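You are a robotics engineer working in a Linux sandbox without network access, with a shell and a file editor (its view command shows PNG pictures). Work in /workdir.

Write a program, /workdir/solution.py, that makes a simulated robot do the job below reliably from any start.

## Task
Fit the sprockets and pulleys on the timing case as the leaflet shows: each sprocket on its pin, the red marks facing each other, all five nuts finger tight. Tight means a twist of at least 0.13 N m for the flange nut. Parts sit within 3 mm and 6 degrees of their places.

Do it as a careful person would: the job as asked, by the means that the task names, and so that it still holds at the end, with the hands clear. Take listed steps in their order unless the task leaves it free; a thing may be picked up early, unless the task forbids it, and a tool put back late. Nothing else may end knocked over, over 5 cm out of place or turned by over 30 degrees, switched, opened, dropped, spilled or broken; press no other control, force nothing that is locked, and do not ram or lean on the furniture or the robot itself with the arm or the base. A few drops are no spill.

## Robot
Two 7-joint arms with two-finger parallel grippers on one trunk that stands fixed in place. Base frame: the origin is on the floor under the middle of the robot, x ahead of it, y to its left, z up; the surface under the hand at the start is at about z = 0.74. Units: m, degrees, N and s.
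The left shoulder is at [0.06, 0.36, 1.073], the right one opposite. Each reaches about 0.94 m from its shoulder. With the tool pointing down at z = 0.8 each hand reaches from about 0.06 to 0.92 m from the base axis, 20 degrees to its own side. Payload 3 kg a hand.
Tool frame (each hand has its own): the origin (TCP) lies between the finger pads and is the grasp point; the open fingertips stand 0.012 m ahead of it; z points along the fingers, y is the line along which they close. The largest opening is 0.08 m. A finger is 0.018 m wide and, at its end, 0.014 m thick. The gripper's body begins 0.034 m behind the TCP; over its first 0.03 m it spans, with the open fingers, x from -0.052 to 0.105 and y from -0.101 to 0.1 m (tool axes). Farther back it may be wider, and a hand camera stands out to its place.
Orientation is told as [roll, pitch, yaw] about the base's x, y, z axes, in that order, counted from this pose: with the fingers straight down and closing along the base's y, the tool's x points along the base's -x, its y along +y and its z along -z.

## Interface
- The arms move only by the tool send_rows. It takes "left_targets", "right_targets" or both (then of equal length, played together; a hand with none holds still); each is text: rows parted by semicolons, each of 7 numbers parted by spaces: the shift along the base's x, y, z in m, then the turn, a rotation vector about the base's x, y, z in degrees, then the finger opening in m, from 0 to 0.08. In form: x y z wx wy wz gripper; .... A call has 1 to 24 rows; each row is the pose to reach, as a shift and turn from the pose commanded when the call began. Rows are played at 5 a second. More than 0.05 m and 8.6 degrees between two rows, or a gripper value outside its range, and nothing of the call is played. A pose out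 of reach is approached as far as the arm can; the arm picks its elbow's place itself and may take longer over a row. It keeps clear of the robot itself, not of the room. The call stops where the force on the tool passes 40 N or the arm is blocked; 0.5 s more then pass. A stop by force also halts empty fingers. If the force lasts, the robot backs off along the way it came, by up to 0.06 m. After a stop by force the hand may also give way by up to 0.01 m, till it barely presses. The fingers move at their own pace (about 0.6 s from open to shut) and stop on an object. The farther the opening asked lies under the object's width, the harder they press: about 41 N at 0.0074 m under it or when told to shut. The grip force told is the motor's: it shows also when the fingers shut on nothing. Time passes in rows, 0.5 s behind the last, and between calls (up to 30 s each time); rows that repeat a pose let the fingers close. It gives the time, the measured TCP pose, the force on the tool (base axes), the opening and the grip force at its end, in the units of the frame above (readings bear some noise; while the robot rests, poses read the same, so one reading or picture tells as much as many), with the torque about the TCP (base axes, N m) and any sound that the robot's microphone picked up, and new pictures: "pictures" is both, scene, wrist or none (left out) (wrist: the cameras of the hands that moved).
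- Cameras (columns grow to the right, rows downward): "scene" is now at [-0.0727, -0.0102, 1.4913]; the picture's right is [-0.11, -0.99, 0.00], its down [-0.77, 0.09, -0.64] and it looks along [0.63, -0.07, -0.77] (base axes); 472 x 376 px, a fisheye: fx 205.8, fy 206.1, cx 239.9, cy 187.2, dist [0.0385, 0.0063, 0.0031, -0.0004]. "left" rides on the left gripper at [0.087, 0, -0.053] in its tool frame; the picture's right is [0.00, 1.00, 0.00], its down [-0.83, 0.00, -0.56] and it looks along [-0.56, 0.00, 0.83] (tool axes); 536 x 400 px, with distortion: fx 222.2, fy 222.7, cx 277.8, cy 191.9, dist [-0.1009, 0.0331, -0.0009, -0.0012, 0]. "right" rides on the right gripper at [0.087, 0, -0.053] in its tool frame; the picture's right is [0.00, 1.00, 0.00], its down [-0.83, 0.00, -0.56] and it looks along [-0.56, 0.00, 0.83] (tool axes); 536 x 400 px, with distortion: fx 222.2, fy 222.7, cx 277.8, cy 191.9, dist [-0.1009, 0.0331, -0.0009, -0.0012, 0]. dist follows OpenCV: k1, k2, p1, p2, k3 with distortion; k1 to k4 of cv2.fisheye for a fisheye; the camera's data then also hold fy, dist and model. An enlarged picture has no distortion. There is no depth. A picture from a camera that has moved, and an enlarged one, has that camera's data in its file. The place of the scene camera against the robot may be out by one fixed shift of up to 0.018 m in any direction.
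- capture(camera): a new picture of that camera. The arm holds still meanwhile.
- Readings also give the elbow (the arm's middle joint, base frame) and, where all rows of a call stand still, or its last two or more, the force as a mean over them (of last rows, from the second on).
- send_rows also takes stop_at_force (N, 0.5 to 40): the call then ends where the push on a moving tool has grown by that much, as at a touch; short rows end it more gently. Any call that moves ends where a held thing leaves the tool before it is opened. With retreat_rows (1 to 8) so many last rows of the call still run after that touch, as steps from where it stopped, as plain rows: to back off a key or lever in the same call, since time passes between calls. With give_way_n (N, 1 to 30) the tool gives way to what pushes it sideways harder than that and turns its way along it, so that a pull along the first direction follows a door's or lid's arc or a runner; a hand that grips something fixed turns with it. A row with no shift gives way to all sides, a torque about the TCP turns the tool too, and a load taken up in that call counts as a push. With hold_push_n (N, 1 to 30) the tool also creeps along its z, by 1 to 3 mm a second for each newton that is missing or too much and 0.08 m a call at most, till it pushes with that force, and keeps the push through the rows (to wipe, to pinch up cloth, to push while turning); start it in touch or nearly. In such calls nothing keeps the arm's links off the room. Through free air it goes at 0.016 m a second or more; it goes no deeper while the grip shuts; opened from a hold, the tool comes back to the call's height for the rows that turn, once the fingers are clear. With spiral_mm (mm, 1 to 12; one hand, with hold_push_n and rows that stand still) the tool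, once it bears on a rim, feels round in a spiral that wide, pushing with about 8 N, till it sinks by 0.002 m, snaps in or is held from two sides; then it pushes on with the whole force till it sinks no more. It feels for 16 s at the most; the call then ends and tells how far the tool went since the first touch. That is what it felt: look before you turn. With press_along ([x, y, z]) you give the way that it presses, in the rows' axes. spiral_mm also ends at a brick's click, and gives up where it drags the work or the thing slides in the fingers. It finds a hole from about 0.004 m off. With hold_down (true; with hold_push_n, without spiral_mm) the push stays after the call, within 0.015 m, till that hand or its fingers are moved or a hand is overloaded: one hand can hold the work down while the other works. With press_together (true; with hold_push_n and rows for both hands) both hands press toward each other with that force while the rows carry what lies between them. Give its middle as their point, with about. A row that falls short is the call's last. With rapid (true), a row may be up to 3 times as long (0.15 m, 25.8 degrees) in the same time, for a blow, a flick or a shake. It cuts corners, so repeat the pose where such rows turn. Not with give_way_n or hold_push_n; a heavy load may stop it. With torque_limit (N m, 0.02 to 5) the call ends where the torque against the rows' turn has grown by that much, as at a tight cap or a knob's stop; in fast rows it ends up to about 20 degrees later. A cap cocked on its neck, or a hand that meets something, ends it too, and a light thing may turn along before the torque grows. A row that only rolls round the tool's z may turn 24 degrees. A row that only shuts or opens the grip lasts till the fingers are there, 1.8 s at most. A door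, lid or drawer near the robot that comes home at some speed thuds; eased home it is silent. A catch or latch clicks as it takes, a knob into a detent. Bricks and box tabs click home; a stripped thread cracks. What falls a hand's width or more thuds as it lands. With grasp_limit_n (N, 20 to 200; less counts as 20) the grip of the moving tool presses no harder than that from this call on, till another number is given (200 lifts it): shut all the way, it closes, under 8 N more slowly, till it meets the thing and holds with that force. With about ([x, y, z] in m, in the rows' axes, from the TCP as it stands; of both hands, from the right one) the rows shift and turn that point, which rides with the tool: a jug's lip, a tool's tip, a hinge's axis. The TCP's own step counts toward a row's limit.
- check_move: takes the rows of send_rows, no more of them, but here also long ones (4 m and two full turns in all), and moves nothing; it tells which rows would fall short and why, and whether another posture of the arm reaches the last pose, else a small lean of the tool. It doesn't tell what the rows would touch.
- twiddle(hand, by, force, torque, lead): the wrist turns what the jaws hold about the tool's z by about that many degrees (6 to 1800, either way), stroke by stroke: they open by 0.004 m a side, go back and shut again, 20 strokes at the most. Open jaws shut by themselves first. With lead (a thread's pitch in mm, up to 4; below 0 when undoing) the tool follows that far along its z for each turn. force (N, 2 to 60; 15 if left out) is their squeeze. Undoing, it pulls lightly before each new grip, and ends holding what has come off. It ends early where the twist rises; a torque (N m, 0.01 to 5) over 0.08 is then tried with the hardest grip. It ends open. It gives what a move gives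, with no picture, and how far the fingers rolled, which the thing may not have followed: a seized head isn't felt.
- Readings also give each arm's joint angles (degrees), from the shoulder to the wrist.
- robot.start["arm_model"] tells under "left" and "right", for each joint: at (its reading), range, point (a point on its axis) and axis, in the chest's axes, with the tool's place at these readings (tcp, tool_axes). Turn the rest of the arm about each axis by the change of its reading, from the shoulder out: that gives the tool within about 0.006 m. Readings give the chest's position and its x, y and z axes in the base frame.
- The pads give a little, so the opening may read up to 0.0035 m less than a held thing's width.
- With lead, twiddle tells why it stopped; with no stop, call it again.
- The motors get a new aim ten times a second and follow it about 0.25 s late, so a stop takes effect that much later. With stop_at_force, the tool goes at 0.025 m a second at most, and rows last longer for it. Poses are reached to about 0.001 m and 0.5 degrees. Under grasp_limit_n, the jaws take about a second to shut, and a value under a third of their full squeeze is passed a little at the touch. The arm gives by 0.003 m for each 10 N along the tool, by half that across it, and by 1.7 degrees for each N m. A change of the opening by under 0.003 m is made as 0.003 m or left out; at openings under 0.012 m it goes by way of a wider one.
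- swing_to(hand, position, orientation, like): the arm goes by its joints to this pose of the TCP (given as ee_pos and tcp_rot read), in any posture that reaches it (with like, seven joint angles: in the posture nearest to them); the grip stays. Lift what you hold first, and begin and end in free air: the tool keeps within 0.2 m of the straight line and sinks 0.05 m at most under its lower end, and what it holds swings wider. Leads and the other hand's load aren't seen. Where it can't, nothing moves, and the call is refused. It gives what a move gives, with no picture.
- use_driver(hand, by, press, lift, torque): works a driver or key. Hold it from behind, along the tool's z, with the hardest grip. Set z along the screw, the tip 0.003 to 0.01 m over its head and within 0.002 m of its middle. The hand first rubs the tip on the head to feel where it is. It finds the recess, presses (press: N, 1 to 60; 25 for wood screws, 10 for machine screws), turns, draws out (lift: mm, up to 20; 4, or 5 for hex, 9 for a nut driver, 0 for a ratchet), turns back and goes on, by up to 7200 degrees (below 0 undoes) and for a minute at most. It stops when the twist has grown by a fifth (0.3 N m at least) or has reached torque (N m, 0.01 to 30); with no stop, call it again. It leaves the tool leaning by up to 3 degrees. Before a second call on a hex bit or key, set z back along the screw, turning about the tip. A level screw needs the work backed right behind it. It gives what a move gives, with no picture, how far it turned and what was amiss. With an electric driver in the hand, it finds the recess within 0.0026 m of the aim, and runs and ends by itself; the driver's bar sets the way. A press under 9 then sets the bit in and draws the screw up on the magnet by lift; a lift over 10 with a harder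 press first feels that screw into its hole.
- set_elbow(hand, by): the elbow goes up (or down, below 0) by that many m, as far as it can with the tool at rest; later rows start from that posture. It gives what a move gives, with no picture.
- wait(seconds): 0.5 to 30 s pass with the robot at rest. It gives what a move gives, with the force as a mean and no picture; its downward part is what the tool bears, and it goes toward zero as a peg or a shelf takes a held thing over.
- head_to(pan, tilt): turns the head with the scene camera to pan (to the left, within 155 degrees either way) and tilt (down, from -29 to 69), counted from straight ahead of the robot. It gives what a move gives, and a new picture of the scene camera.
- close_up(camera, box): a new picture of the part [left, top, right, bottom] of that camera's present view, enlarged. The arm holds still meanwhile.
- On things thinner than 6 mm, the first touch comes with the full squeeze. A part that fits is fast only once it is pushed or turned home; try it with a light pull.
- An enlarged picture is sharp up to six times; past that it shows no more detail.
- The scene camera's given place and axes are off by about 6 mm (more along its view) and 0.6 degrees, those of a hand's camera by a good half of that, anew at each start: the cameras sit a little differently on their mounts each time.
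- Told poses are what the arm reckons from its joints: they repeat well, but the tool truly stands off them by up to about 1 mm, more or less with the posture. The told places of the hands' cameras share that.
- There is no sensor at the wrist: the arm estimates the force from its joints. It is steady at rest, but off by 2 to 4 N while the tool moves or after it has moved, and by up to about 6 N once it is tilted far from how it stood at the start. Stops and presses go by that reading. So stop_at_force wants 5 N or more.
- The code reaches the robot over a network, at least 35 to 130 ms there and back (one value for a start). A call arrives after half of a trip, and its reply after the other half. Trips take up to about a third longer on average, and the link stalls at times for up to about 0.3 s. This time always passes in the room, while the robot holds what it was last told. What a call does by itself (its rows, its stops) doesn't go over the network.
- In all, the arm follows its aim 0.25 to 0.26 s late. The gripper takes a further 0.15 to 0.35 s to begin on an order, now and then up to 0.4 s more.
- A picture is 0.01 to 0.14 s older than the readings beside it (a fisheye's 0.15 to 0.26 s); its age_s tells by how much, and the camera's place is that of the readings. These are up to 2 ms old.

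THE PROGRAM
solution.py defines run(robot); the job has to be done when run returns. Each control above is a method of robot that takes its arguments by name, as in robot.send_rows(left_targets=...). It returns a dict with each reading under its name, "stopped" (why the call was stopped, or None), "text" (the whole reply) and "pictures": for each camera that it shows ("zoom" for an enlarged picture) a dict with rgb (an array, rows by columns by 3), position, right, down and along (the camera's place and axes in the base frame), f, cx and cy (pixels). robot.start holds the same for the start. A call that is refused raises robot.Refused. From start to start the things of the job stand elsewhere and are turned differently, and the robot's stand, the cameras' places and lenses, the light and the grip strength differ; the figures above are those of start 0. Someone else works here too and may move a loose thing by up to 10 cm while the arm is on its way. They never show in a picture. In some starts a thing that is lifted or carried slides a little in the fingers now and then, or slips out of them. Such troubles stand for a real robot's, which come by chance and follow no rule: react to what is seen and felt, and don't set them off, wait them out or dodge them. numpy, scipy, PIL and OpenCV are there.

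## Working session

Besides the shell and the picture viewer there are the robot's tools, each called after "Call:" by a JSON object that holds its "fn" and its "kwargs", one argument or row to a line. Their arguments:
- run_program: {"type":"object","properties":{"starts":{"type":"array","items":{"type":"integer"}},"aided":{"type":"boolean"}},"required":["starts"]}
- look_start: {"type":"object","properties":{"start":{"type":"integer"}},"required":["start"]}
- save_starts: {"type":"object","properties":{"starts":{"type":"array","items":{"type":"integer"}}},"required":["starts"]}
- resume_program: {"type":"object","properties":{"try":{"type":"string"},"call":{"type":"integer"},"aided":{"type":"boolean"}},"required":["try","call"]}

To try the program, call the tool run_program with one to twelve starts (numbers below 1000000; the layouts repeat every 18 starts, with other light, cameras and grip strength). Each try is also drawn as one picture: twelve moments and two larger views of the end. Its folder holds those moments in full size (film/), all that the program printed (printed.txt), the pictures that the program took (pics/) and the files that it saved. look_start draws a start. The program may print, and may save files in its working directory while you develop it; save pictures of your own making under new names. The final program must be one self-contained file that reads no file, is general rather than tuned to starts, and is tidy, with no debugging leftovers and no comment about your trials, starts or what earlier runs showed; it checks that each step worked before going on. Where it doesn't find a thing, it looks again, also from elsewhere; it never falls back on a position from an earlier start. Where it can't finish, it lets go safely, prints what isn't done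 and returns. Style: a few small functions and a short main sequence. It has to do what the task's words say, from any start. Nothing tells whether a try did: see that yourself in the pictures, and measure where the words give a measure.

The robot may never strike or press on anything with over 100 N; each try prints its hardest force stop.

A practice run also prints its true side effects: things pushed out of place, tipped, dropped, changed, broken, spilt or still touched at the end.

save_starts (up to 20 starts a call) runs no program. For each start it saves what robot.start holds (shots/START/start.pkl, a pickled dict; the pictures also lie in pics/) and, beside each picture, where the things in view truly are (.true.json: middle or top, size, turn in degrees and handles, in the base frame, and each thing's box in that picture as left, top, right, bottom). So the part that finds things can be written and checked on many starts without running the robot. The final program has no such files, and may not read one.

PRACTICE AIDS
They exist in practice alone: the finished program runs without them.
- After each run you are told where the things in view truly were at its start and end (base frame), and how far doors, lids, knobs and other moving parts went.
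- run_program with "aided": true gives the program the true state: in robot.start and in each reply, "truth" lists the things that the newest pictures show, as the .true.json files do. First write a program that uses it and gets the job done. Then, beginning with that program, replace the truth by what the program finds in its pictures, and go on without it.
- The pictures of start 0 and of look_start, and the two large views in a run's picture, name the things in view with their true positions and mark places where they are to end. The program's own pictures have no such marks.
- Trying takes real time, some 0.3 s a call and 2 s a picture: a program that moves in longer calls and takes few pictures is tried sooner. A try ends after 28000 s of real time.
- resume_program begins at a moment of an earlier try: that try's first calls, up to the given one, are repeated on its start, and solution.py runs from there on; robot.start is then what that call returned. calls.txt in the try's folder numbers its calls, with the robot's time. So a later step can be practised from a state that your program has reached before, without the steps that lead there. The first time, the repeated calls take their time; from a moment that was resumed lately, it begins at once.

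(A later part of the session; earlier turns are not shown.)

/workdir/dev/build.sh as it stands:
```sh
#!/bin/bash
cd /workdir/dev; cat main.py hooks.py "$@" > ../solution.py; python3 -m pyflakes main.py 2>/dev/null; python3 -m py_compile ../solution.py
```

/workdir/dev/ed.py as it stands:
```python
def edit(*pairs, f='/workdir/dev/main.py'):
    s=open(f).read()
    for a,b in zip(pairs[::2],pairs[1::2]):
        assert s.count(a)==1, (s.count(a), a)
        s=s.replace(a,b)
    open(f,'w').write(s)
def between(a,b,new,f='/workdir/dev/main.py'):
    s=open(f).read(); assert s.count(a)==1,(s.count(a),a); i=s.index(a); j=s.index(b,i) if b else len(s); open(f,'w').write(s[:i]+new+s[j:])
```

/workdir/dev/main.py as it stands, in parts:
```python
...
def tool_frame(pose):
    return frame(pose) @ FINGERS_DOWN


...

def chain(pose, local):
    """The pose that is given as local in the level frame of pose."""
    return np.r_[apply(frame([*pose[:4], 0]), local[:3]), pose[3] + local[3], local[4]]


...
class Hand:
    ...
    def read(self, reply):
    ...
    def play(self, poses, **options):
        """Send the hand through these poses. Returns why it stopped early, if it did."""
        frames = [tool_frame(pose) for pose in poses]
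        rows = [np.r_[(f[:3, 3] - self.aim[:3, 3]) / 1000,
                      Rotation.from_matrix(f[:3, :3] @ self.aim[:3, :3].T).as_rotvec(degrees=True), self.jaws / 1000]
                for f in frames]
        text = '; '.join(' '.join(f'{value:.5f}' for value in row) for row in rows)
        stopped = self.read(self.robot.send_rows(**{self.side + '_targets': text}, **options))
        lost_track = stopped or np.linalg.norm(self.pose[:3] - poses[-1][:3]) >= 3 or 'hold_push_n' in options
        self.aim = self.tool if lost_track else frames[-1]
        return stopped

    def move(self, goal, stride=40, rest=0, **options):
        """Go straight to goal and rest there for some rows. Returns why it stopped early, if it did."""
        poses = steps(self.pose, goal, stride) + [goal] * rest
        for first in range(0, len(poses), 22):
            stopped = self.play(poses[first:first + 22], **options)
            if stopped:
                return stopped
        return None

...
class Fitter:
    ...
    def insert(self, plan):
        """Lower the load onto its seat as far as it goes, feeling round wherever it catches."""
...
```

```bash
cd /workdir; sed -n '895,945p' runs/025_start26/log.txt | sed 's/^ *//; s/  */ /g; s/ tall \[.*//' | cut -c1-260; echo; sed -n '398,405p' runs/025_start26/log.txt | sed 's/^ *//; s/  */ /g; s/ tall \[.*//' | cut -c1-260
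```

```text
1713.2 1920 c804 seen v217 flang 106 [553.35 -16.08 755.29 33.35 0. ] d [-10.85 -1.35 0. ] share 0.59 {'0@755': 0.24, '106@755': 0.59, '180@755': 0.17}
1713.2 1950 c804 seen v217,v218 flang 106 [545.56 -16.12 756.7 217.61 -32.93] d [-0.88 -1.11 -1.36] share 0.63 {'0@755': 0.11, '106@755': 0.47, '180@755': 0.12, 'lean0': 0.34, 'lean106': 0.63, 'lean180': 0.27}
1713.2 1950 c804 LOCATE True
1744.5 1970 c805 send r 2 [564.3 -13.8 864.9] [-0.1, 0.0, -162.7] F [1.4, -0.3, 0.2] T -0.01 g0.0 
1745.8 1971 c806 send r 2 [564.2 -13.8 864.9] [-0.1, 0.0, -162.7] F [1.5, -0.3, 0.2] T 0.0 g6.1 
1746.6 1972 c807 send r 1 [564.2 -12.8 864.9] [-0.1, 0.0, -165.9] F [1.5, -0.2, -0.5] T -0.16 g6.1 
1748.4 1973 c808 send r 5 [552.7 63.7 865. ] [0.0, 0.1, -169.2] F [2.0, -1.2, -1.1] T -0.13 g6.1 
1751.8 1977 c810 send r 11 [552.7 63.7 865.5] [0.1, 0.1, 130.9] F [2.2, 0.4, -1.6] T -0.14 g6.1 
1751.8 1978 c811 seen v219 flang 0 [552.49 62.89 807.57 57.09 0. ] d [ 0.15 -0.4 0.28] share 0.15 {'0@800': 0.12, '0@805': 0.15, '0@810': 0.11}
1755.4 1981 c812 send r 11 [552.6 63.9 865.4] [0.2, 0.1, 70.9] F [-0.2, 0.8, -1.0] T -0.18 g6.1 
1755.4 1982 c813 seen v219,v220 flang 0 [551.9 63.25 801.37 22.94 0. ] d [-0.45 -0.04 -0.92] share 0.17 {'0@800': 0.17, '0@805': 0.12, '0@810': 0.12}
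1755.4 1983 c813 seen v220,v221 flang 0 [552.22 63.32 801.68 -0.13 0. ] d [-0.13 0.03 -0.61] share 0.16 {'0@800': 0.16, '0@805': 0.12, '0@810': 0.06}
1755.4 1983 c813 LOCATE False
1757.4 1984 c814 send r 2 [552.8 65. 865.2] [0.2, 0.1, 67.6] F [1.1, 1.4, 0.3] T -0.14 g6.1 
1758.7 1985 c815 send r 2 [552.8 65. 865.2] [0.2, 0.1, 67.7] F [1.0, 1.4, 0.3] T -0.14 g13.0 
1759.5 1985 c816 send r 1 [552.6 66.2 865.1] [0.2, 0.1, 64.4] F [0.3, 0.2, 0.2] T -0.22 g13.0 
1764.3 1989 c817 send r 17 [ 350.3 -538.3 1089.8] [-0.2, 0.0, -3.3] F [1.4, 0.3, -0.6] T -0.25 g13.0 
1769.7 1992 c818 send r 20 [552.7 64.4 864.4] [0.1, 0.1, -6.5] F [1.6, 1.5, 0.4] T -0.19 g13.0 
1773.3 1995 c820 send r 12 [552.4 64. 864.8] [0.2, 0.1, 53.2] F [0.8, 0.9, -1.6] T -0.09 g13.0 
1773.3 1996 c821 seen v222 flang 0 [552.48 63.04 802.77 54.4 0. ] d [ 0.14 -0.25 0.48] share 0.19 {'0@800': 0.19, '0@805': 0.1, '0@810': 0.14}
1777.1 1999 c822 send r 12 [552.6 64.2 864.3] [-0.1, 0.1, 113.2] F [1.7, 0.2, 0.4] T -0.09 g13.0 
1777.1 2000 c823 seen v222,v223 flang 0 [552.05 62.93 801.87 32.28 0. ] d [-0.3 -0.36 -0.42] share 0.18 {'0@800': 0.18, '0@805': 0.11, '0@810': 0.11}
1777.1 2000 c823 seen v223,v224 flang 0 [552.02 63.35 802.03 40.33 0. ] d [-0.33 0.06 -0.26] share 0.17 {'0@800': 0.17, '0@805': 0.12, '0@810': 0.15}
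1777.1 2000 c823 LOCATE False
1779.1 2002 c824 send r 2 [552.6 64.9 864.6] [-0.1, 0.1, 110.0] F [2.9, 0.2, 0.5] T -0.06 g13.0 
1780.5 2003 c825 send r 2 [552.6 65. 864.7] [-0.1, 0.1, 110.1] F [2.9, 0.2, 0.5] T -0.05 g20.0 
1781.4 2003 c826 send r 1 [552.6 65.8 864.9] [-0.1, 0.2, 106.8] F [2.4, 0.2, -0.1] T -0.15 g20.0 
1781.4 2004 c826 SKIPPED flange nut
1784.0 2005 c827 send r 9 [ 609.2 -160.9 865.1] [-0.1, 0.2, 103.5] F [2.5, 2.0, 0.8] T 0.0 g20.0 
1787.4 2008 c829 send r 11 [ 608.9 -160.8 864.8] [-0.2, 0.2, 43.6] F [2.5, 1.0, -0.1] T -0.05 g20.0 
1787.4 2009 c830 seen v225 flang 0 [ 609.33 -161.82 796.56 36.26 0. ] d [ 0.46 0.02 -0.73] share 0.12 {'0@795': 0.12, '0@800': 0.09, '0@805': 0.09}
1792.8 2012 c831 send r 20 [ 609.3 -161. 864.6] [0.0, 0.1, 163.7] F [0.5, -0.3, 1.2] T -0.12 g20.0 
1792.8 2013 c832 seen v225,v226 flang 0 [ 609.14 -161.97 805.71 9.27 0. ] d [ 0.26 -0.14 -1.58] share 0.10 {'0@795': 0.08, '0@800': 0.04, '0@805': 0.1}
1792.8 2014 c832 seen v226,v227 flang 0 [ 609.19 -161.85 796.77 29.65 0. ] d [ 0.32 -0.02 -0.52] share 0.10 {'0@795': 0.1, '0@800': 0.05, '0@805': 0.07}
1792.8 2014 c832 LOCATE False
1792.8 2014 c832 NEGATIVE flange nut False
1797.0 2018 c833 send r 2 [ 609.3 -159.9 864.7] [0.0, 0.1, 160.5] F [1.9, 1.1, -0.2] T -0.03 g20.0 
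1798.3 2019 c834 send r 2 [ 609.3 -160. 864.8] [0.0, 0.1, 160.5] F [1.9, 1.1, -0.2] T -0.04 g27.0 
1799.1 2020 c835 send r 1 [ 609.4 -158.9 864.9] [0.0, 0.1, 157.2] F [1.9, 0.8, 0.2] T -0.15 g27.0 
1800.4 2021 c836 send r 2 [ 609.3 -158.1 864.6] [0.0, 0.1, 154.0] F [2.5, 0.6, -0.8] T -0.23 g27.0 
1801.8 2021 c837 send r 2 [ 609.3 -158.1 864.7] [0.0, 0.1, 154.1] F [2.5, 0.6, -0.7] T -0.24 g33.9 
1802.7 2022 c838 send r 1 [ 609.3 -157.6 864.6] [0.0, 0.1, 150.8] F [0.4, -0.4, 0.3] T -0.21 g33.9 
1804.0 2023 c839 send r 2 [ 609.2 -156.8 864.9] [-0.1, 0.1, 147.6] F [1.6, 0.3, 1.2] T -0.14 g33.9 
1805.4 2024 c840 send r 2 [ 609.2 -156.8 864.9] [-0.1, 0.2, 147.6] F [1.6, 0.4, 1.3] T -0.14 g41.0 
1806.2 2024 c841 send r 1 [ 609.2 -155.9 865.1] [0.0, 0.2, 144.5] F [2.7, -1.0, 0.5] T -0.34 g41.0 
1807.5 2025 c842 send r 2 [ 609.3 -155. 865. ] [0.0, 0.2, 141.4] F [1.2, -0.3, -0.9] T -0.27 g41.0 
1809.0 2026 c843 send r 2 [ 609.3 -155. 865. ] [-0.1, 0.2, 141.4] F [1.1, -0.3, -1.0] T -0.27 g48.0 
1809.8 2027 c844 send r 1 [ 609.2 -154.1 865.2] [0.0, 0.2, 138.2] F [0.6, -0.4, -1.0] T -0.08 g48.0 
1809.8 2027 c844 SKIPPED flange nut
1812.0 2029 c845 send r 7 [543. -53.1 864.9] [0.0, 0.2, 135.2] F [1.9, 1.2, 0.9] T -0.22 g48.0 
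1815.4 2032 c847 send r 11 [543.1 -52.8 864.9] [-0.1, 0.1, 74.8] F [1.2, -0.3, 0.1] T -0.14 g48.0 

655.8 745 c349 send l 12 [ 610.1 -164.1 865.1] [-0.3, 0.1, 29.7] F [2.2, 0.5, -0.6] T -0.08 g41.6 
655.8 746 c350 seen v090 crank 0 [ 609.84 -163.68 768.16 244.75 0. ] d [0.15 0.1 0.19] share 0.42 {'0@765': 0.42, '0@770': 0.21, '0@775': 0.25, '0@780': 0.23, '0@785': 0.21, '0@790': 0.2, '0@795': 0.26, '0@800': 0.12, '0@805': 0.08}
666.0 759 c351 send l 20 [ 610.3 -163.9 864.6] [-0.1, -0.2, -90.2] F [1.7, 0.3, -1.9] T 0.04 g41.6 
666.0 759 c352 seen v090,v091 crank 0 [ 610.63 -163.95 766.71 244.34 0. ] d [ 0.3 0.11 -0.9 ] share 0.39 {'0@765': 0.39, '0@770': 0.16, '0@775': 0.17, '0@780': 0.1, '0@785': 0.12, '0@790': 0.15, '0@795': 0.09, '0@800': 0.24, '0@805': 0.11}
666.0 765 c352 seen v091,v092 crank 0 [ 610.17 -163.96 767.43 235.62 0. ] d [0.11 0.09 0.23] share 0.42 {'0@765': 0.42, '0@770': 0.2, '0@775': 0.2, '0@780': 0.14, '0@785': 0.19, '0@790': 0.18, '0@795': 0.1, '0@800': 0.07, '0@805': 0.22}
666.0 765 c352 LOCATE True
666.0 765 c352 NEGATIVE crank sprocket True
675.9 771 c353 send l 20 [ 349.2 540.9 1089.6] [-0.2, -0.2, 0.0] F [1.5, -0.5, -3.4] T 0.06 g41.6 
```

```bash
cd /workdir; sed -n '853,897p' runs/025_start26/log.txt | sed 's/^ *//; s/  */ /g; s/ tall \[.*//' | cut -c1-260 | grep -v "^.* send . .. \[ *[46]"; sed -n '800,806p' runs/025_start26/calls.txt | cut -c1-400
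```

```text
1592.6 1773 c757 TROUBLE in attempt dropped on purpose
1593.7 1774 c758 send r 2 [525.1 -15.9 864.4] [0.1, -10.1, 37.5] F [0.7, -0.6, -0.1] T -0.01 g24.3 
1595.2 1775 c759 send r 2 [525. -15.8 864.5] [0.1, -10.2, 37.5] F [0.8, -0.6, -0.1] T -0.01 g31.4 
1596.0 1776 c760 send r 1 [525.9 -15.8 864.5] [0.1, -10.1, 37.5] F [1.2, -0.2, -0.8] T 0.02 g31.4 
1599.7 1780 c761 send r 15 [ 350.1 -539.6 1089.9] [0.4, 0.1, 0.2] F [2.3, 0.8, -0.1] T -0.11 g31.4 
1604.3 1783 c762 send r 20 [552.6 63.5 864.6] [0.1, 0.1, 0.1] F [0.6, 0.1, 0.8] T -0.13 g31.4 
1607.8 1788 c764 send r 12 [552.8 63. 864.6] [0.0, 0.0, 60.3] F [1.4, 0.7, 0.0] T -0.1 g31.4 
1607.8 1789 c765 seen v204 flang 0 [552.46 63.46 814.47 29.11 0. ] d [0.12 0.17 2.18] share 0.16 {'0@800': 0.14, '0@805': 0.08, '0@810': 0.16}
1611.5 1792 c766 send r 11 [553. 63.4 864.6] [0.2, 0.1, 120.4] F [2.2, 0.4, -0.5] T -0.18 g31.4 
1611.5 1793 c767 seen v204,v205 flang 0 [552.34 63.58 801.43 44.67 0. ] d [-0.01 0.29 -0.86] share 0.17 {'0@800': 0.17, '0@805': 0.12, '0@810': 0.13}
1611.5 1794 c767 seen v205,v206 flang 0 [552.37 63.05 801.86 45.47 0. ] d [ 0.02 -0.24 -0.43] share 0.19 {'0@800': 0.19, '0@805': 0.1, '0@810': 0.09}
1611.5 1794 c767 LOCATE False
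1619.0 1801 c770 send r 8 [ 690.1 -145.3 1089.8] [0.2, 0.2, 0.3] F [0.7, 1.1, 0.1] T -0.12 g31.4 
1621.7 1804 c772 send r 9 [ 690.9 -444.8 1089.8] [0.2, 0.2, 0.3] F [0.9, -0.4, 0.1] T -0.02 g31.4 
1624.1 1807 c774 send r 8 [ 421. -445.1 1089.4] [0.2, 0.1, 0.3] F [1.9, 1.4, -0.6] T -0.04 g31.4 
1625.6 1809 c776 send r 3 [ 350.4 -539.8 1089.6] [0.4, 0.1, 0.4] F [0.8, 0.2, -0.3] T 0.04 g31.4 
1631.1 1815 c779 send l 8 [ 689.5 146. 1089.6] [0.2, 0.2, 0.0] F [2.7, 0.5, -1.9] T -0.01 g27.7 
1633.6 1818 c781 send l 9 [ 689.8 445.5 1089.8] [0.2, 0.1, 0.0] F [1.8, 1.9, -2.4] T 0.04 g27.7 
1636.0 1821 c783 send l 8 [ 419.8 445. 1089.5] [0.3, 0.1, 0.0] F [3.5, 2.0, -2.5] T -0.07 g27.7 
1636.0 1824 c784 FIND_PARTS flang(761,-395) flang(813,-422) flang(550,-506) flang(537,-13)
1640.8 1828 c785 send l 3 [ 349.7 540.6 1089.9] [0.1, 0.1, -0.1] F [3.2, 0.5, -3.2] T -0.06 g27.7 
1645.2 1831 c786 send r 19 [537.9 -13.2 864.4] [0.2, 0.2, 0.3] F [1.4, 1.9, -0.3] T -0.03 g31.4 
1652.1 1839 c788 send r 22 [538.3 -12.8 864.1] [0.2, 0.2, 165.3] F [2.0, 0.4, -0.5] T -0.09 g31.4 
1653.8 1840 c789 send r 5 [538.1 -12.5 864.6] [0.1, 0.1, -180.0] F [1.3, 0.7, -0.3] T -0.01 g31.4 
1653.8 1841 c790 seen v215 flang 106 [540.24 -9.28 755.29 213.62 0. ] d [2.82 3.47 0. ] share 0.63 {'0@755': 0.22, '106@755': 0.63, '180@755': 0.23}
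1653.8 1872 c790 seen v215,v216 flang 106 [539.67 -9.88 754.89 213.83 -4.88] d [ 2.26 2.86 -2.48] share 0.61 {'0@755': 0.22, '106@755': 0.49, '180@755': 0.22, 'lean0': 0.33, 'lean106': 0.61, 'lean180': 0.3}
1653.8 1872 c790 LOCATE True
1653.8 1875 c790 CHOOSE flange nut->near cam lie 106 [539.67 -9.88 754.89 213.83 -4.88] right (0, 0) take [ 0. 0. 34. -140. 0.] put [ 0. 34. 0.] goal [564.2 -14.72 754.89 213.83 0. ] direct False
1687.5 1895 c791 send r 15 [543. -8.5 864.9] [-0.1, 3.7, 74.0] F [1.6, -0.7, -1.1] T 0.03 g0.0 
1689.1 1896 c792 send r 5 [542.7 -8.8 814.5] [0.1, 3.7, 74.0] F [0.4, -0.4, -1.1] T 0.01 g0.0 
1690.6 1898 c793 send r 4 [542.7 -7.6 814.6] [0.1, 3.8, 74.0] F [0.6, -1.4, -1.0] T -0.03 g0.0 
1692.0 1899 c794 send r 4 [542.7 -7.6 814.6] [0.1, 3.8, 74.0] F [0.7, -1.3, -1.0] T -0.03 g0.0 
1694.2 1901 c795 send r 8 [542.3 -8.8 789.9] [0.1, 3.7, 73.9] F [1.4, 0.3, 3.8] T -0.1 g0.0 {'stop_at_force': 10} 
1695.3 1902 c796 send r 2 [542.3 -8.8 790.1] [0.1, 3.8, 74.0] F [1.4, 0.3, 1.7] T -0.09 g0.0 
1697.5 1904 c797 send r 8 [542.4 -8.6 789.6] [0.0, 3.7, 74.0] F [1.4, 0.7, 8.6] T -0.24 g0.0 {'hold_push_n': 7} 
1700.5 1907 c798 send r 12 [563.6 -15.3 790.3] [0.2, 0.5, 74.3] F [0.1, -1.3, 6.6] T -0.11 g0.0 {'hold_push_n': 7} 
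1702.0 1908 c799 send r 4 [563.6 -16.2 861.6] [-0.1, 0.1, 74.0] F [1.6, 0.0, -0.9] T -0.37 g0.0 
1702.8 1909 c800 send r 1 [563.7 -14.4 865. ] [-0.2, 0.6, 74.5] F [2.8, 1.3, -1.2] T -0.22 g0.0 
1708.4 1914 c801 send r 13 [563.9 -14. 865. ] [0.0, 0.0, 144.0] F [2.2, -0.6, -2.1] T -0.2 g0.0 
1713.2 1920 c803 send r 11 [564.4 -14.2 864.8] [-0.1, 0.1, -159.4] F [0.0, 0.4, -1.3] T -0.19 g0.0 ['right hand out of reach, approached as far as the arm can: row 8 (row 8: the arm would meet the other arm; short by 0.0 m and 3.0 degrees)']
1713.2 1920 c804 seen v217 flang 106 [553.35 -16.08 755.29 33.35 0. ] d [-10.85 -1.35 0. ] share 0.59 {'0@755': 0.24, '106@755': 0.59, '180@755': 0.17}
1713.2 1950 c804 seen v217,v218 flang 106 [545.56 -16.12 756.7 217.61 -32.93] d [-0.88 -1.11 -1.36] share 0.63 {'0@755': 0.11, '106@755': 0.47, '180@755': 0.12, 'lean0': 0.34, 'lean106': 0.63, 'lean180': 0.27}
1713.2 1950 c804 LOCATE True
800 1702.8 s send_rows
801 1708.4 s send_rows
802 1708.5 s close_up
803 1713.2 s send_rows
804 1713.4 s close_up
805 1744.5 s send_rows
806 1745.8 s send_rows
```

```bash
cd /workdir; cat runs/025_start31/printed.txt; grep -n "DROP\|SKIPPED\|NEGATIVE\|TROUBLE in attempt\|IS_HOME\|CHOOSE\|FIND_PARTS" runs/025_start31/log.txt | sed 's/^ *//; s/  */ /g; s/ tall \[.*//' | cut -c1-250
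```

```text
drive pin at the far cam stud: dropped on purpose
drive pin at the near cam stud: dropped on purpose
cam sprocket at the far cam stud: dropped on purpose
sprocket washer at the far cam stud: dropped on purpose
sprocket washer at the far cam stud: the fingers did not get hold of it
sprocket washer at the far cam stud: it is not where it was seen
sprocket washer at the far cam stud: none is to be seen
28: 71.3 106 c45 FIND_PARTS cam s(427,238) cam s(807,421) idler(696,-406) tensi(436,-243) belt (778,-285) sproc(683,345) sproc(680,401) crank(616,-120) flang(787,-168) flang(864,-174) flang(646,-273) flang(485,-25) flang(661,-179) drive(554,266) driv
32: 88.2 117 c47 CHOOSE drive pin->far cam lie 0 [554.97 266.78 740.68 -3.93 0. ] left (8, 9) take [ -3. 0. 25.5 -10. 0. ] put [-3. 25.5 0. ] goal [700.59 162.34 756.13 9.91 0. ] direct True
44: 100.6 128 c55 DROP drive pin [607.6 226.6 865.9 -8.8 -4. ] f 0.38
48: 104.6 131 c58 TROUBLE in attempt dropped on purpose
70: 147.7 192 c86 FIND_PARTS cam s(428,237) cam s(806,420) idler(696,-405) tensi(436,-243) belt (778,-284) sproc(684,344) sproc(682,400) crank(616,-119) flang(647,-272) flang(863,-174) flang(486,-25) flang(661,-178) flang(787,-168) drive(526,112) dri
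77: 168.0 211 c91 CHOOSE drive pin->far cam lie 90 [613.49 246.91 740.68 80.06 0. ] left (8, 7) take [ -7.29 0. 15.72 -180. -31. ] put [10.89 20.48 53. ] goal [410. 80. 740.13 100. 0. ] direct False
97: 194.5 234 c104 CHOOSE drive pin->far cam lie 0 [527.69 111.85 740.68 -4.21 0. ] left (8, 4) take [ -3. 0. 25.5 -20. 0. ] put [-3. 25.5 0. ] goal [700.59 162.34 756.13 19.91 0. ] direct True
126: 215.8 255 c120 IS_HOME True [-0.14 0.18 0.64 -0. 0. ]
131: 224.5 263 c123 CHOOSE drive pin->near cam lie 0 [409.44 80.54 739.58 -6.85 0. ] right (8, 9) take [-3. 0. 25.5 60. 0. ] put [-3. 25.5 0. ] goal [618.59 162.47 756.13 119.91 0. ] direct True
141: 234.8 272 c129 DROP drive pin [408.2 77.8 865.2 53.7 4.7] f 0.00
145: 238.6 276 c132 TROUBLE in attempt dropped on purpose
167: 282.4 335 c160 FIND_PARTS cam s(428,237) cam s(805,420) idler(696,-406) tensi(436,-243) belt (778,-285) sproc(682,345) sproc(679,400) crank(617,-118) flang(663,-178) flang(787,-169) flang(864,-175) flang(643,-274) flang(485,-26) drive(369,41)
180: 319.0 371 c170 CHOOSE drive pin->near cam lie 90 [376.11 48.68 740.68 42.12 0. ] left (8, 7) take [ -7.29 0. 15.72 0. -31. ] put [10.89 20.48 53. ] goal [ 390. -100. 740.13 10. 0. ] direct False
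205: 352.9 406 c186 CHOOSE drive pin->near cam lie 0 [391.59 -99. 739.58 -3.8 0. ] right (8, 9) take [-3. 0. 25.5 40. 0. ] put [-3. 25.5 0. ] goal [618.59 162.47 756.13 139.91 0. ] direct True
236: 382.1 442 c204 IS_HOME True [-0.16 0.03 0.96 -1.15 0. ]
242: 393.5 454 c208 CHOOSE cam sprocket->far cam lie 0 [805.56 419.84 740.68 120.35 0. ] left (46, 9) take [ 0. 0. 27.5 -180. 0. ] put [ 0. 27.5 0. ] goal [716.59 162.32 768.13 179.91 0. ] direct True
252: 404.2 466 c214 DROP cam sprocket [794.8 390.5 864.8 -52.1 -5.2] f 0.11
256: 408.2 471 c217 TROUBLE in attempt dropped on purpose
277: 458.5 536 c244 FIND_PARTS cam s(427,238) cam s(792,395) idler(696,-406) tensi(436,-242) belt (779,-284) sproc(682,345) sproc(680,400) crank(616,-120) flang(787,-168) flang(864,-175) flang(644,-273) flang(485,-25) flang(660,-179)
282: 476.6 548 c247 CHOOSE cam sprocket->far cam lie 0 [791.24 394.38 740.68 127.37 0. ] left (46, 9) take [ 0. 0. 27.5 -180. 0. ] put [ 0. 27.5 0. ] goal [716.59 162.32 768.13 179.91 0. ] direct True
311: 504.4 575 c265 IS_HOME True [ -0.03 -0.1 -0.17 358.27 0. ]
315: 509.4 580 c267 CHOOSE cam sprocket->near cam lie 0 [427.59 237.65 740.68 195.98 0. ] left (46, 9) take [ 0. 0. 27.5 -360. 0. ] put [ 0. 27.5 0. ] goal [602.59 162.49 768.13 359.91 0. ] direct True
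342: 539.9 613 c284 IS_HOME True [-0.15 -0.01 -0.69 1.74 0. ]
350: 552.0 626 c290 NEGATIVE sprocket washer False
354: 557.3 632 c292 CHOOSE sprocket washer->far cam lie 0 [683.49 344.76 754.68 0.06 0. ] left (36, 9) take [ 0. 0. 11. -60. 0.] put [ 0. 16. 0.] goal [716.59 162.32 798.13 39.91 0. ] direct True
364: 567.1 641 c298 DROP sprocket washer [712.5 187. 864.9 -25.1 -6.1] f 0.87
368: 570.9 645 c301 TROUBLE in attempt dropped on purpose
389: 612.7 697 c328 FIND_PARTS idler(697,-405) tensi(436,-243) belt (778,-284) sproc(680,400) sproc(622,-117) crank(604,-91) flang(863,-176) flang(648,-273) flang(485,-24) flang(787,-169) flang(661,-178)
394: 628.3 707 c331 CHOOSE sprocket washer->far cam lie 0 [680.48 400.82 754.68 0.02 0. ] left (36, 9) take [ 0. 0. 11. 0. 0.] put [ 0. 16. 0.] goal [716.59 162.32 798.13 -20.09 0. ] direct True
432: 676.9 782 c354 IS_HOME False [-0.16 -0.15 7.32 2.36 0. ]
441: 691.0 800 c359 TROUBLE in attempt the fingers did not get hold of it
456: 720.2 843 c380 FIND_PARTS idler(698,-405) tensi(436,-243) belt (779,-285) sproc(622,-111) crank(618,-53) flang(663,-178) flang(787,-169) flang(864,-175) flang(646,-273) flang(484,-26)
465: 754.3 893 c386 TROUBLE in attempt it is not where it was seen
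479: 793.2 941 c407 FIND_PARTS idler(696,-406) tensi(436,-242) belt (778,-284) crank(616,-119) flang(787,-168) flang(865,-175) flang(644,-273) flang(485,-25) flang(660,-179)
481: 793.2 941 c407 TROUBLE in attempt none is to be seen
486: 808.3 948 c411 SKIPPED sprocket washer
```

```bash
cd /workdir/dev; cp main.py main_v4.py; cat > /tmp/e.py <<'EOF'
import sys; sys.path.insert(0,'/workdir/dev')
from ed import *
between('''        frames = [tool_frame(pose) for pose in poses]
''','''        return stopped

    def move(''','''        frames = [tool_frame(pose) for pose in poses]
        rows = [offset(self.aim, f) / (1000, 1000, 1000, 1, 1, 1) for f in frames]
        rows[:1] = np.linspace(0, rows[0], int(np.linalg.norm(rows[0][3:]) / 8.5) + 2)[1:]
        text = '; '.join(' '.join(f'{value:.5f}' for value in (*row, self.jaws / 1000)) for row in rows)
        stopped = self.read(self.robot.send_rows(**{self.side + '_targets': text}, **options))
        arrived = np.all(np.linalg.norm(offset(self.tool, frames[-1]).reshape(2, 3), axis=1) < (3, 1.5))
        self.aim = frames[-1] if arrived and not stopped and 'hold_push_n' not in options else self.tool
''')
edit('''def chain(pose, local):''','''def offset(start, goal):
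    """The shift and the rotation vector that take one frame to another."""
    turn = Rotation.from_matrix(goal[:3, :3] @ start[:3, :3].T)
    return np.r_[goal[:3, 3] - start[:3, 3], turn.as_rotvec(degrees=True)]


def chain(pose, local):''',
'''range(0, len(poses), 22):
            stopped = self.play(poses[first:first + 22], **options)''','''range(0, len(poses), 20):
            stopped = self.play(poses[first:first + 20], **options)''')
EOF
cat ed.py; python3 /tmp/e.py; grep -n "offset" main.py; sed -n '/def play/,/def go/p' main.py
```

```text
def edit(*pairs, f='/workdir/dev/main.py'):
    s=open(f).read()
    for a,b in zip(pairs[::2],pairs[1::2]):
        assert s.count(a)==1, (s.count(a), a)
        s=s.replace(a,b)
    open(f,'w').write(s)
def between(a,b,new,f='/workdir/dev/main.py'):
    s=open(f).read(); assert s.count(a)==1,(s.count(a),a); i=s.index(a); j=s.index(b,i) if b else len(s); open(f,'w').write(s[:i]+new+s[j:])
138:def offset(start, goal):
478:def finger_grasp(tips, tilt, offset, aside=0):
482:    ahead = 12 * sin - np.sign(tilt) * (9 * cos - inset) + offset
559:        rows = [offset(self.aim, f) / (1000, 1000, 1000, 1, 1, 1) for f in frames]
563:        arrived = np.all(np.linalg.norm(offset(self.tool, frames[-1]).reshape(2, 3), axis=1) < (3, 1.5))
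831:# Stances of the hand, as (tilt, offset, aside). Where it stands aside, one finger sweeps the part to the other.
860:    grasps = [finger_grasp(kind.height, 0, offset) for offset in OFFSETS]
    def play(self, poses, **options):
        """Send the hand through these poses. Returns why it stopped early, if it did."""
        frames = [tool_frame(pose) for pose in poses]
        rows = [offset(self.aim, f) / (1000, 1000, 1000, 1, 1, 1) for f in frames]
        rows[:1] = np.linspace(0, rows[0], int(np.linalg.norm(rows[0][3:]) / 8.5) + 2)[1:]
        text = '; '.join(' '.join(f'{value:.5f}' for value in (*row, self.jaws / 1000)) for row in rows)
        stopped = self.read(self.robot.send_rows(**{self.side + '_targets': text}, **options))
        arrived = np.all(np.linalg.norm(offset(self.tool, frames[-1]).reshape(2, 3), axis=1) < (3, 1.5))
        self.aim = frames[-1] if arrived and not stopped and 'hold_push_n' not in options else self.tool
        return stopped

    def move(self, goal, stride=40, rest=0, **options):
        """Go straight to goal and rest there for some rows. Returns why it stopped early, if it did."""
        poses = steps(self.pose, goal, stride) + [goal] * rest
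        for first in range(0, len(poses), 20):
            stopped = self.play(poses[first:first + 20], **options)
            if stopped:
                return stopped
        return None

    def go(self, goal, **options):
```

```bash
cd /workdir/dev; sed -i 's/def offset(start, goal)/def motion(start, goal)/; s/offset(self.aim, f)/motion(self.aim, f)/; s/offset(self.tool, frames/motion(self.tool, frames/' main.py; grep -n "motion" main.py; cat limit.py; ./build.sh limit.py
```

```text
138:def motion(start, goal):
559:        rows = [motion(self.aim, f) / (1000, 1000, 1000, 1, 1, 1) for f in frames]
563:        arrived = np.all(np.linalg.norm(motion(self.tool, frames[-1]).reshape(2, 3), axis=1) < (3, 1.5))


_S['troubles'] = 0
_lg = Fitter.let_go
def _let_go(s):
    _S['troubles'] += 1
    if _S['troubles'] > 7: raise SystemExit
    _lg(s)
Fitter.let_go = _let_go
```

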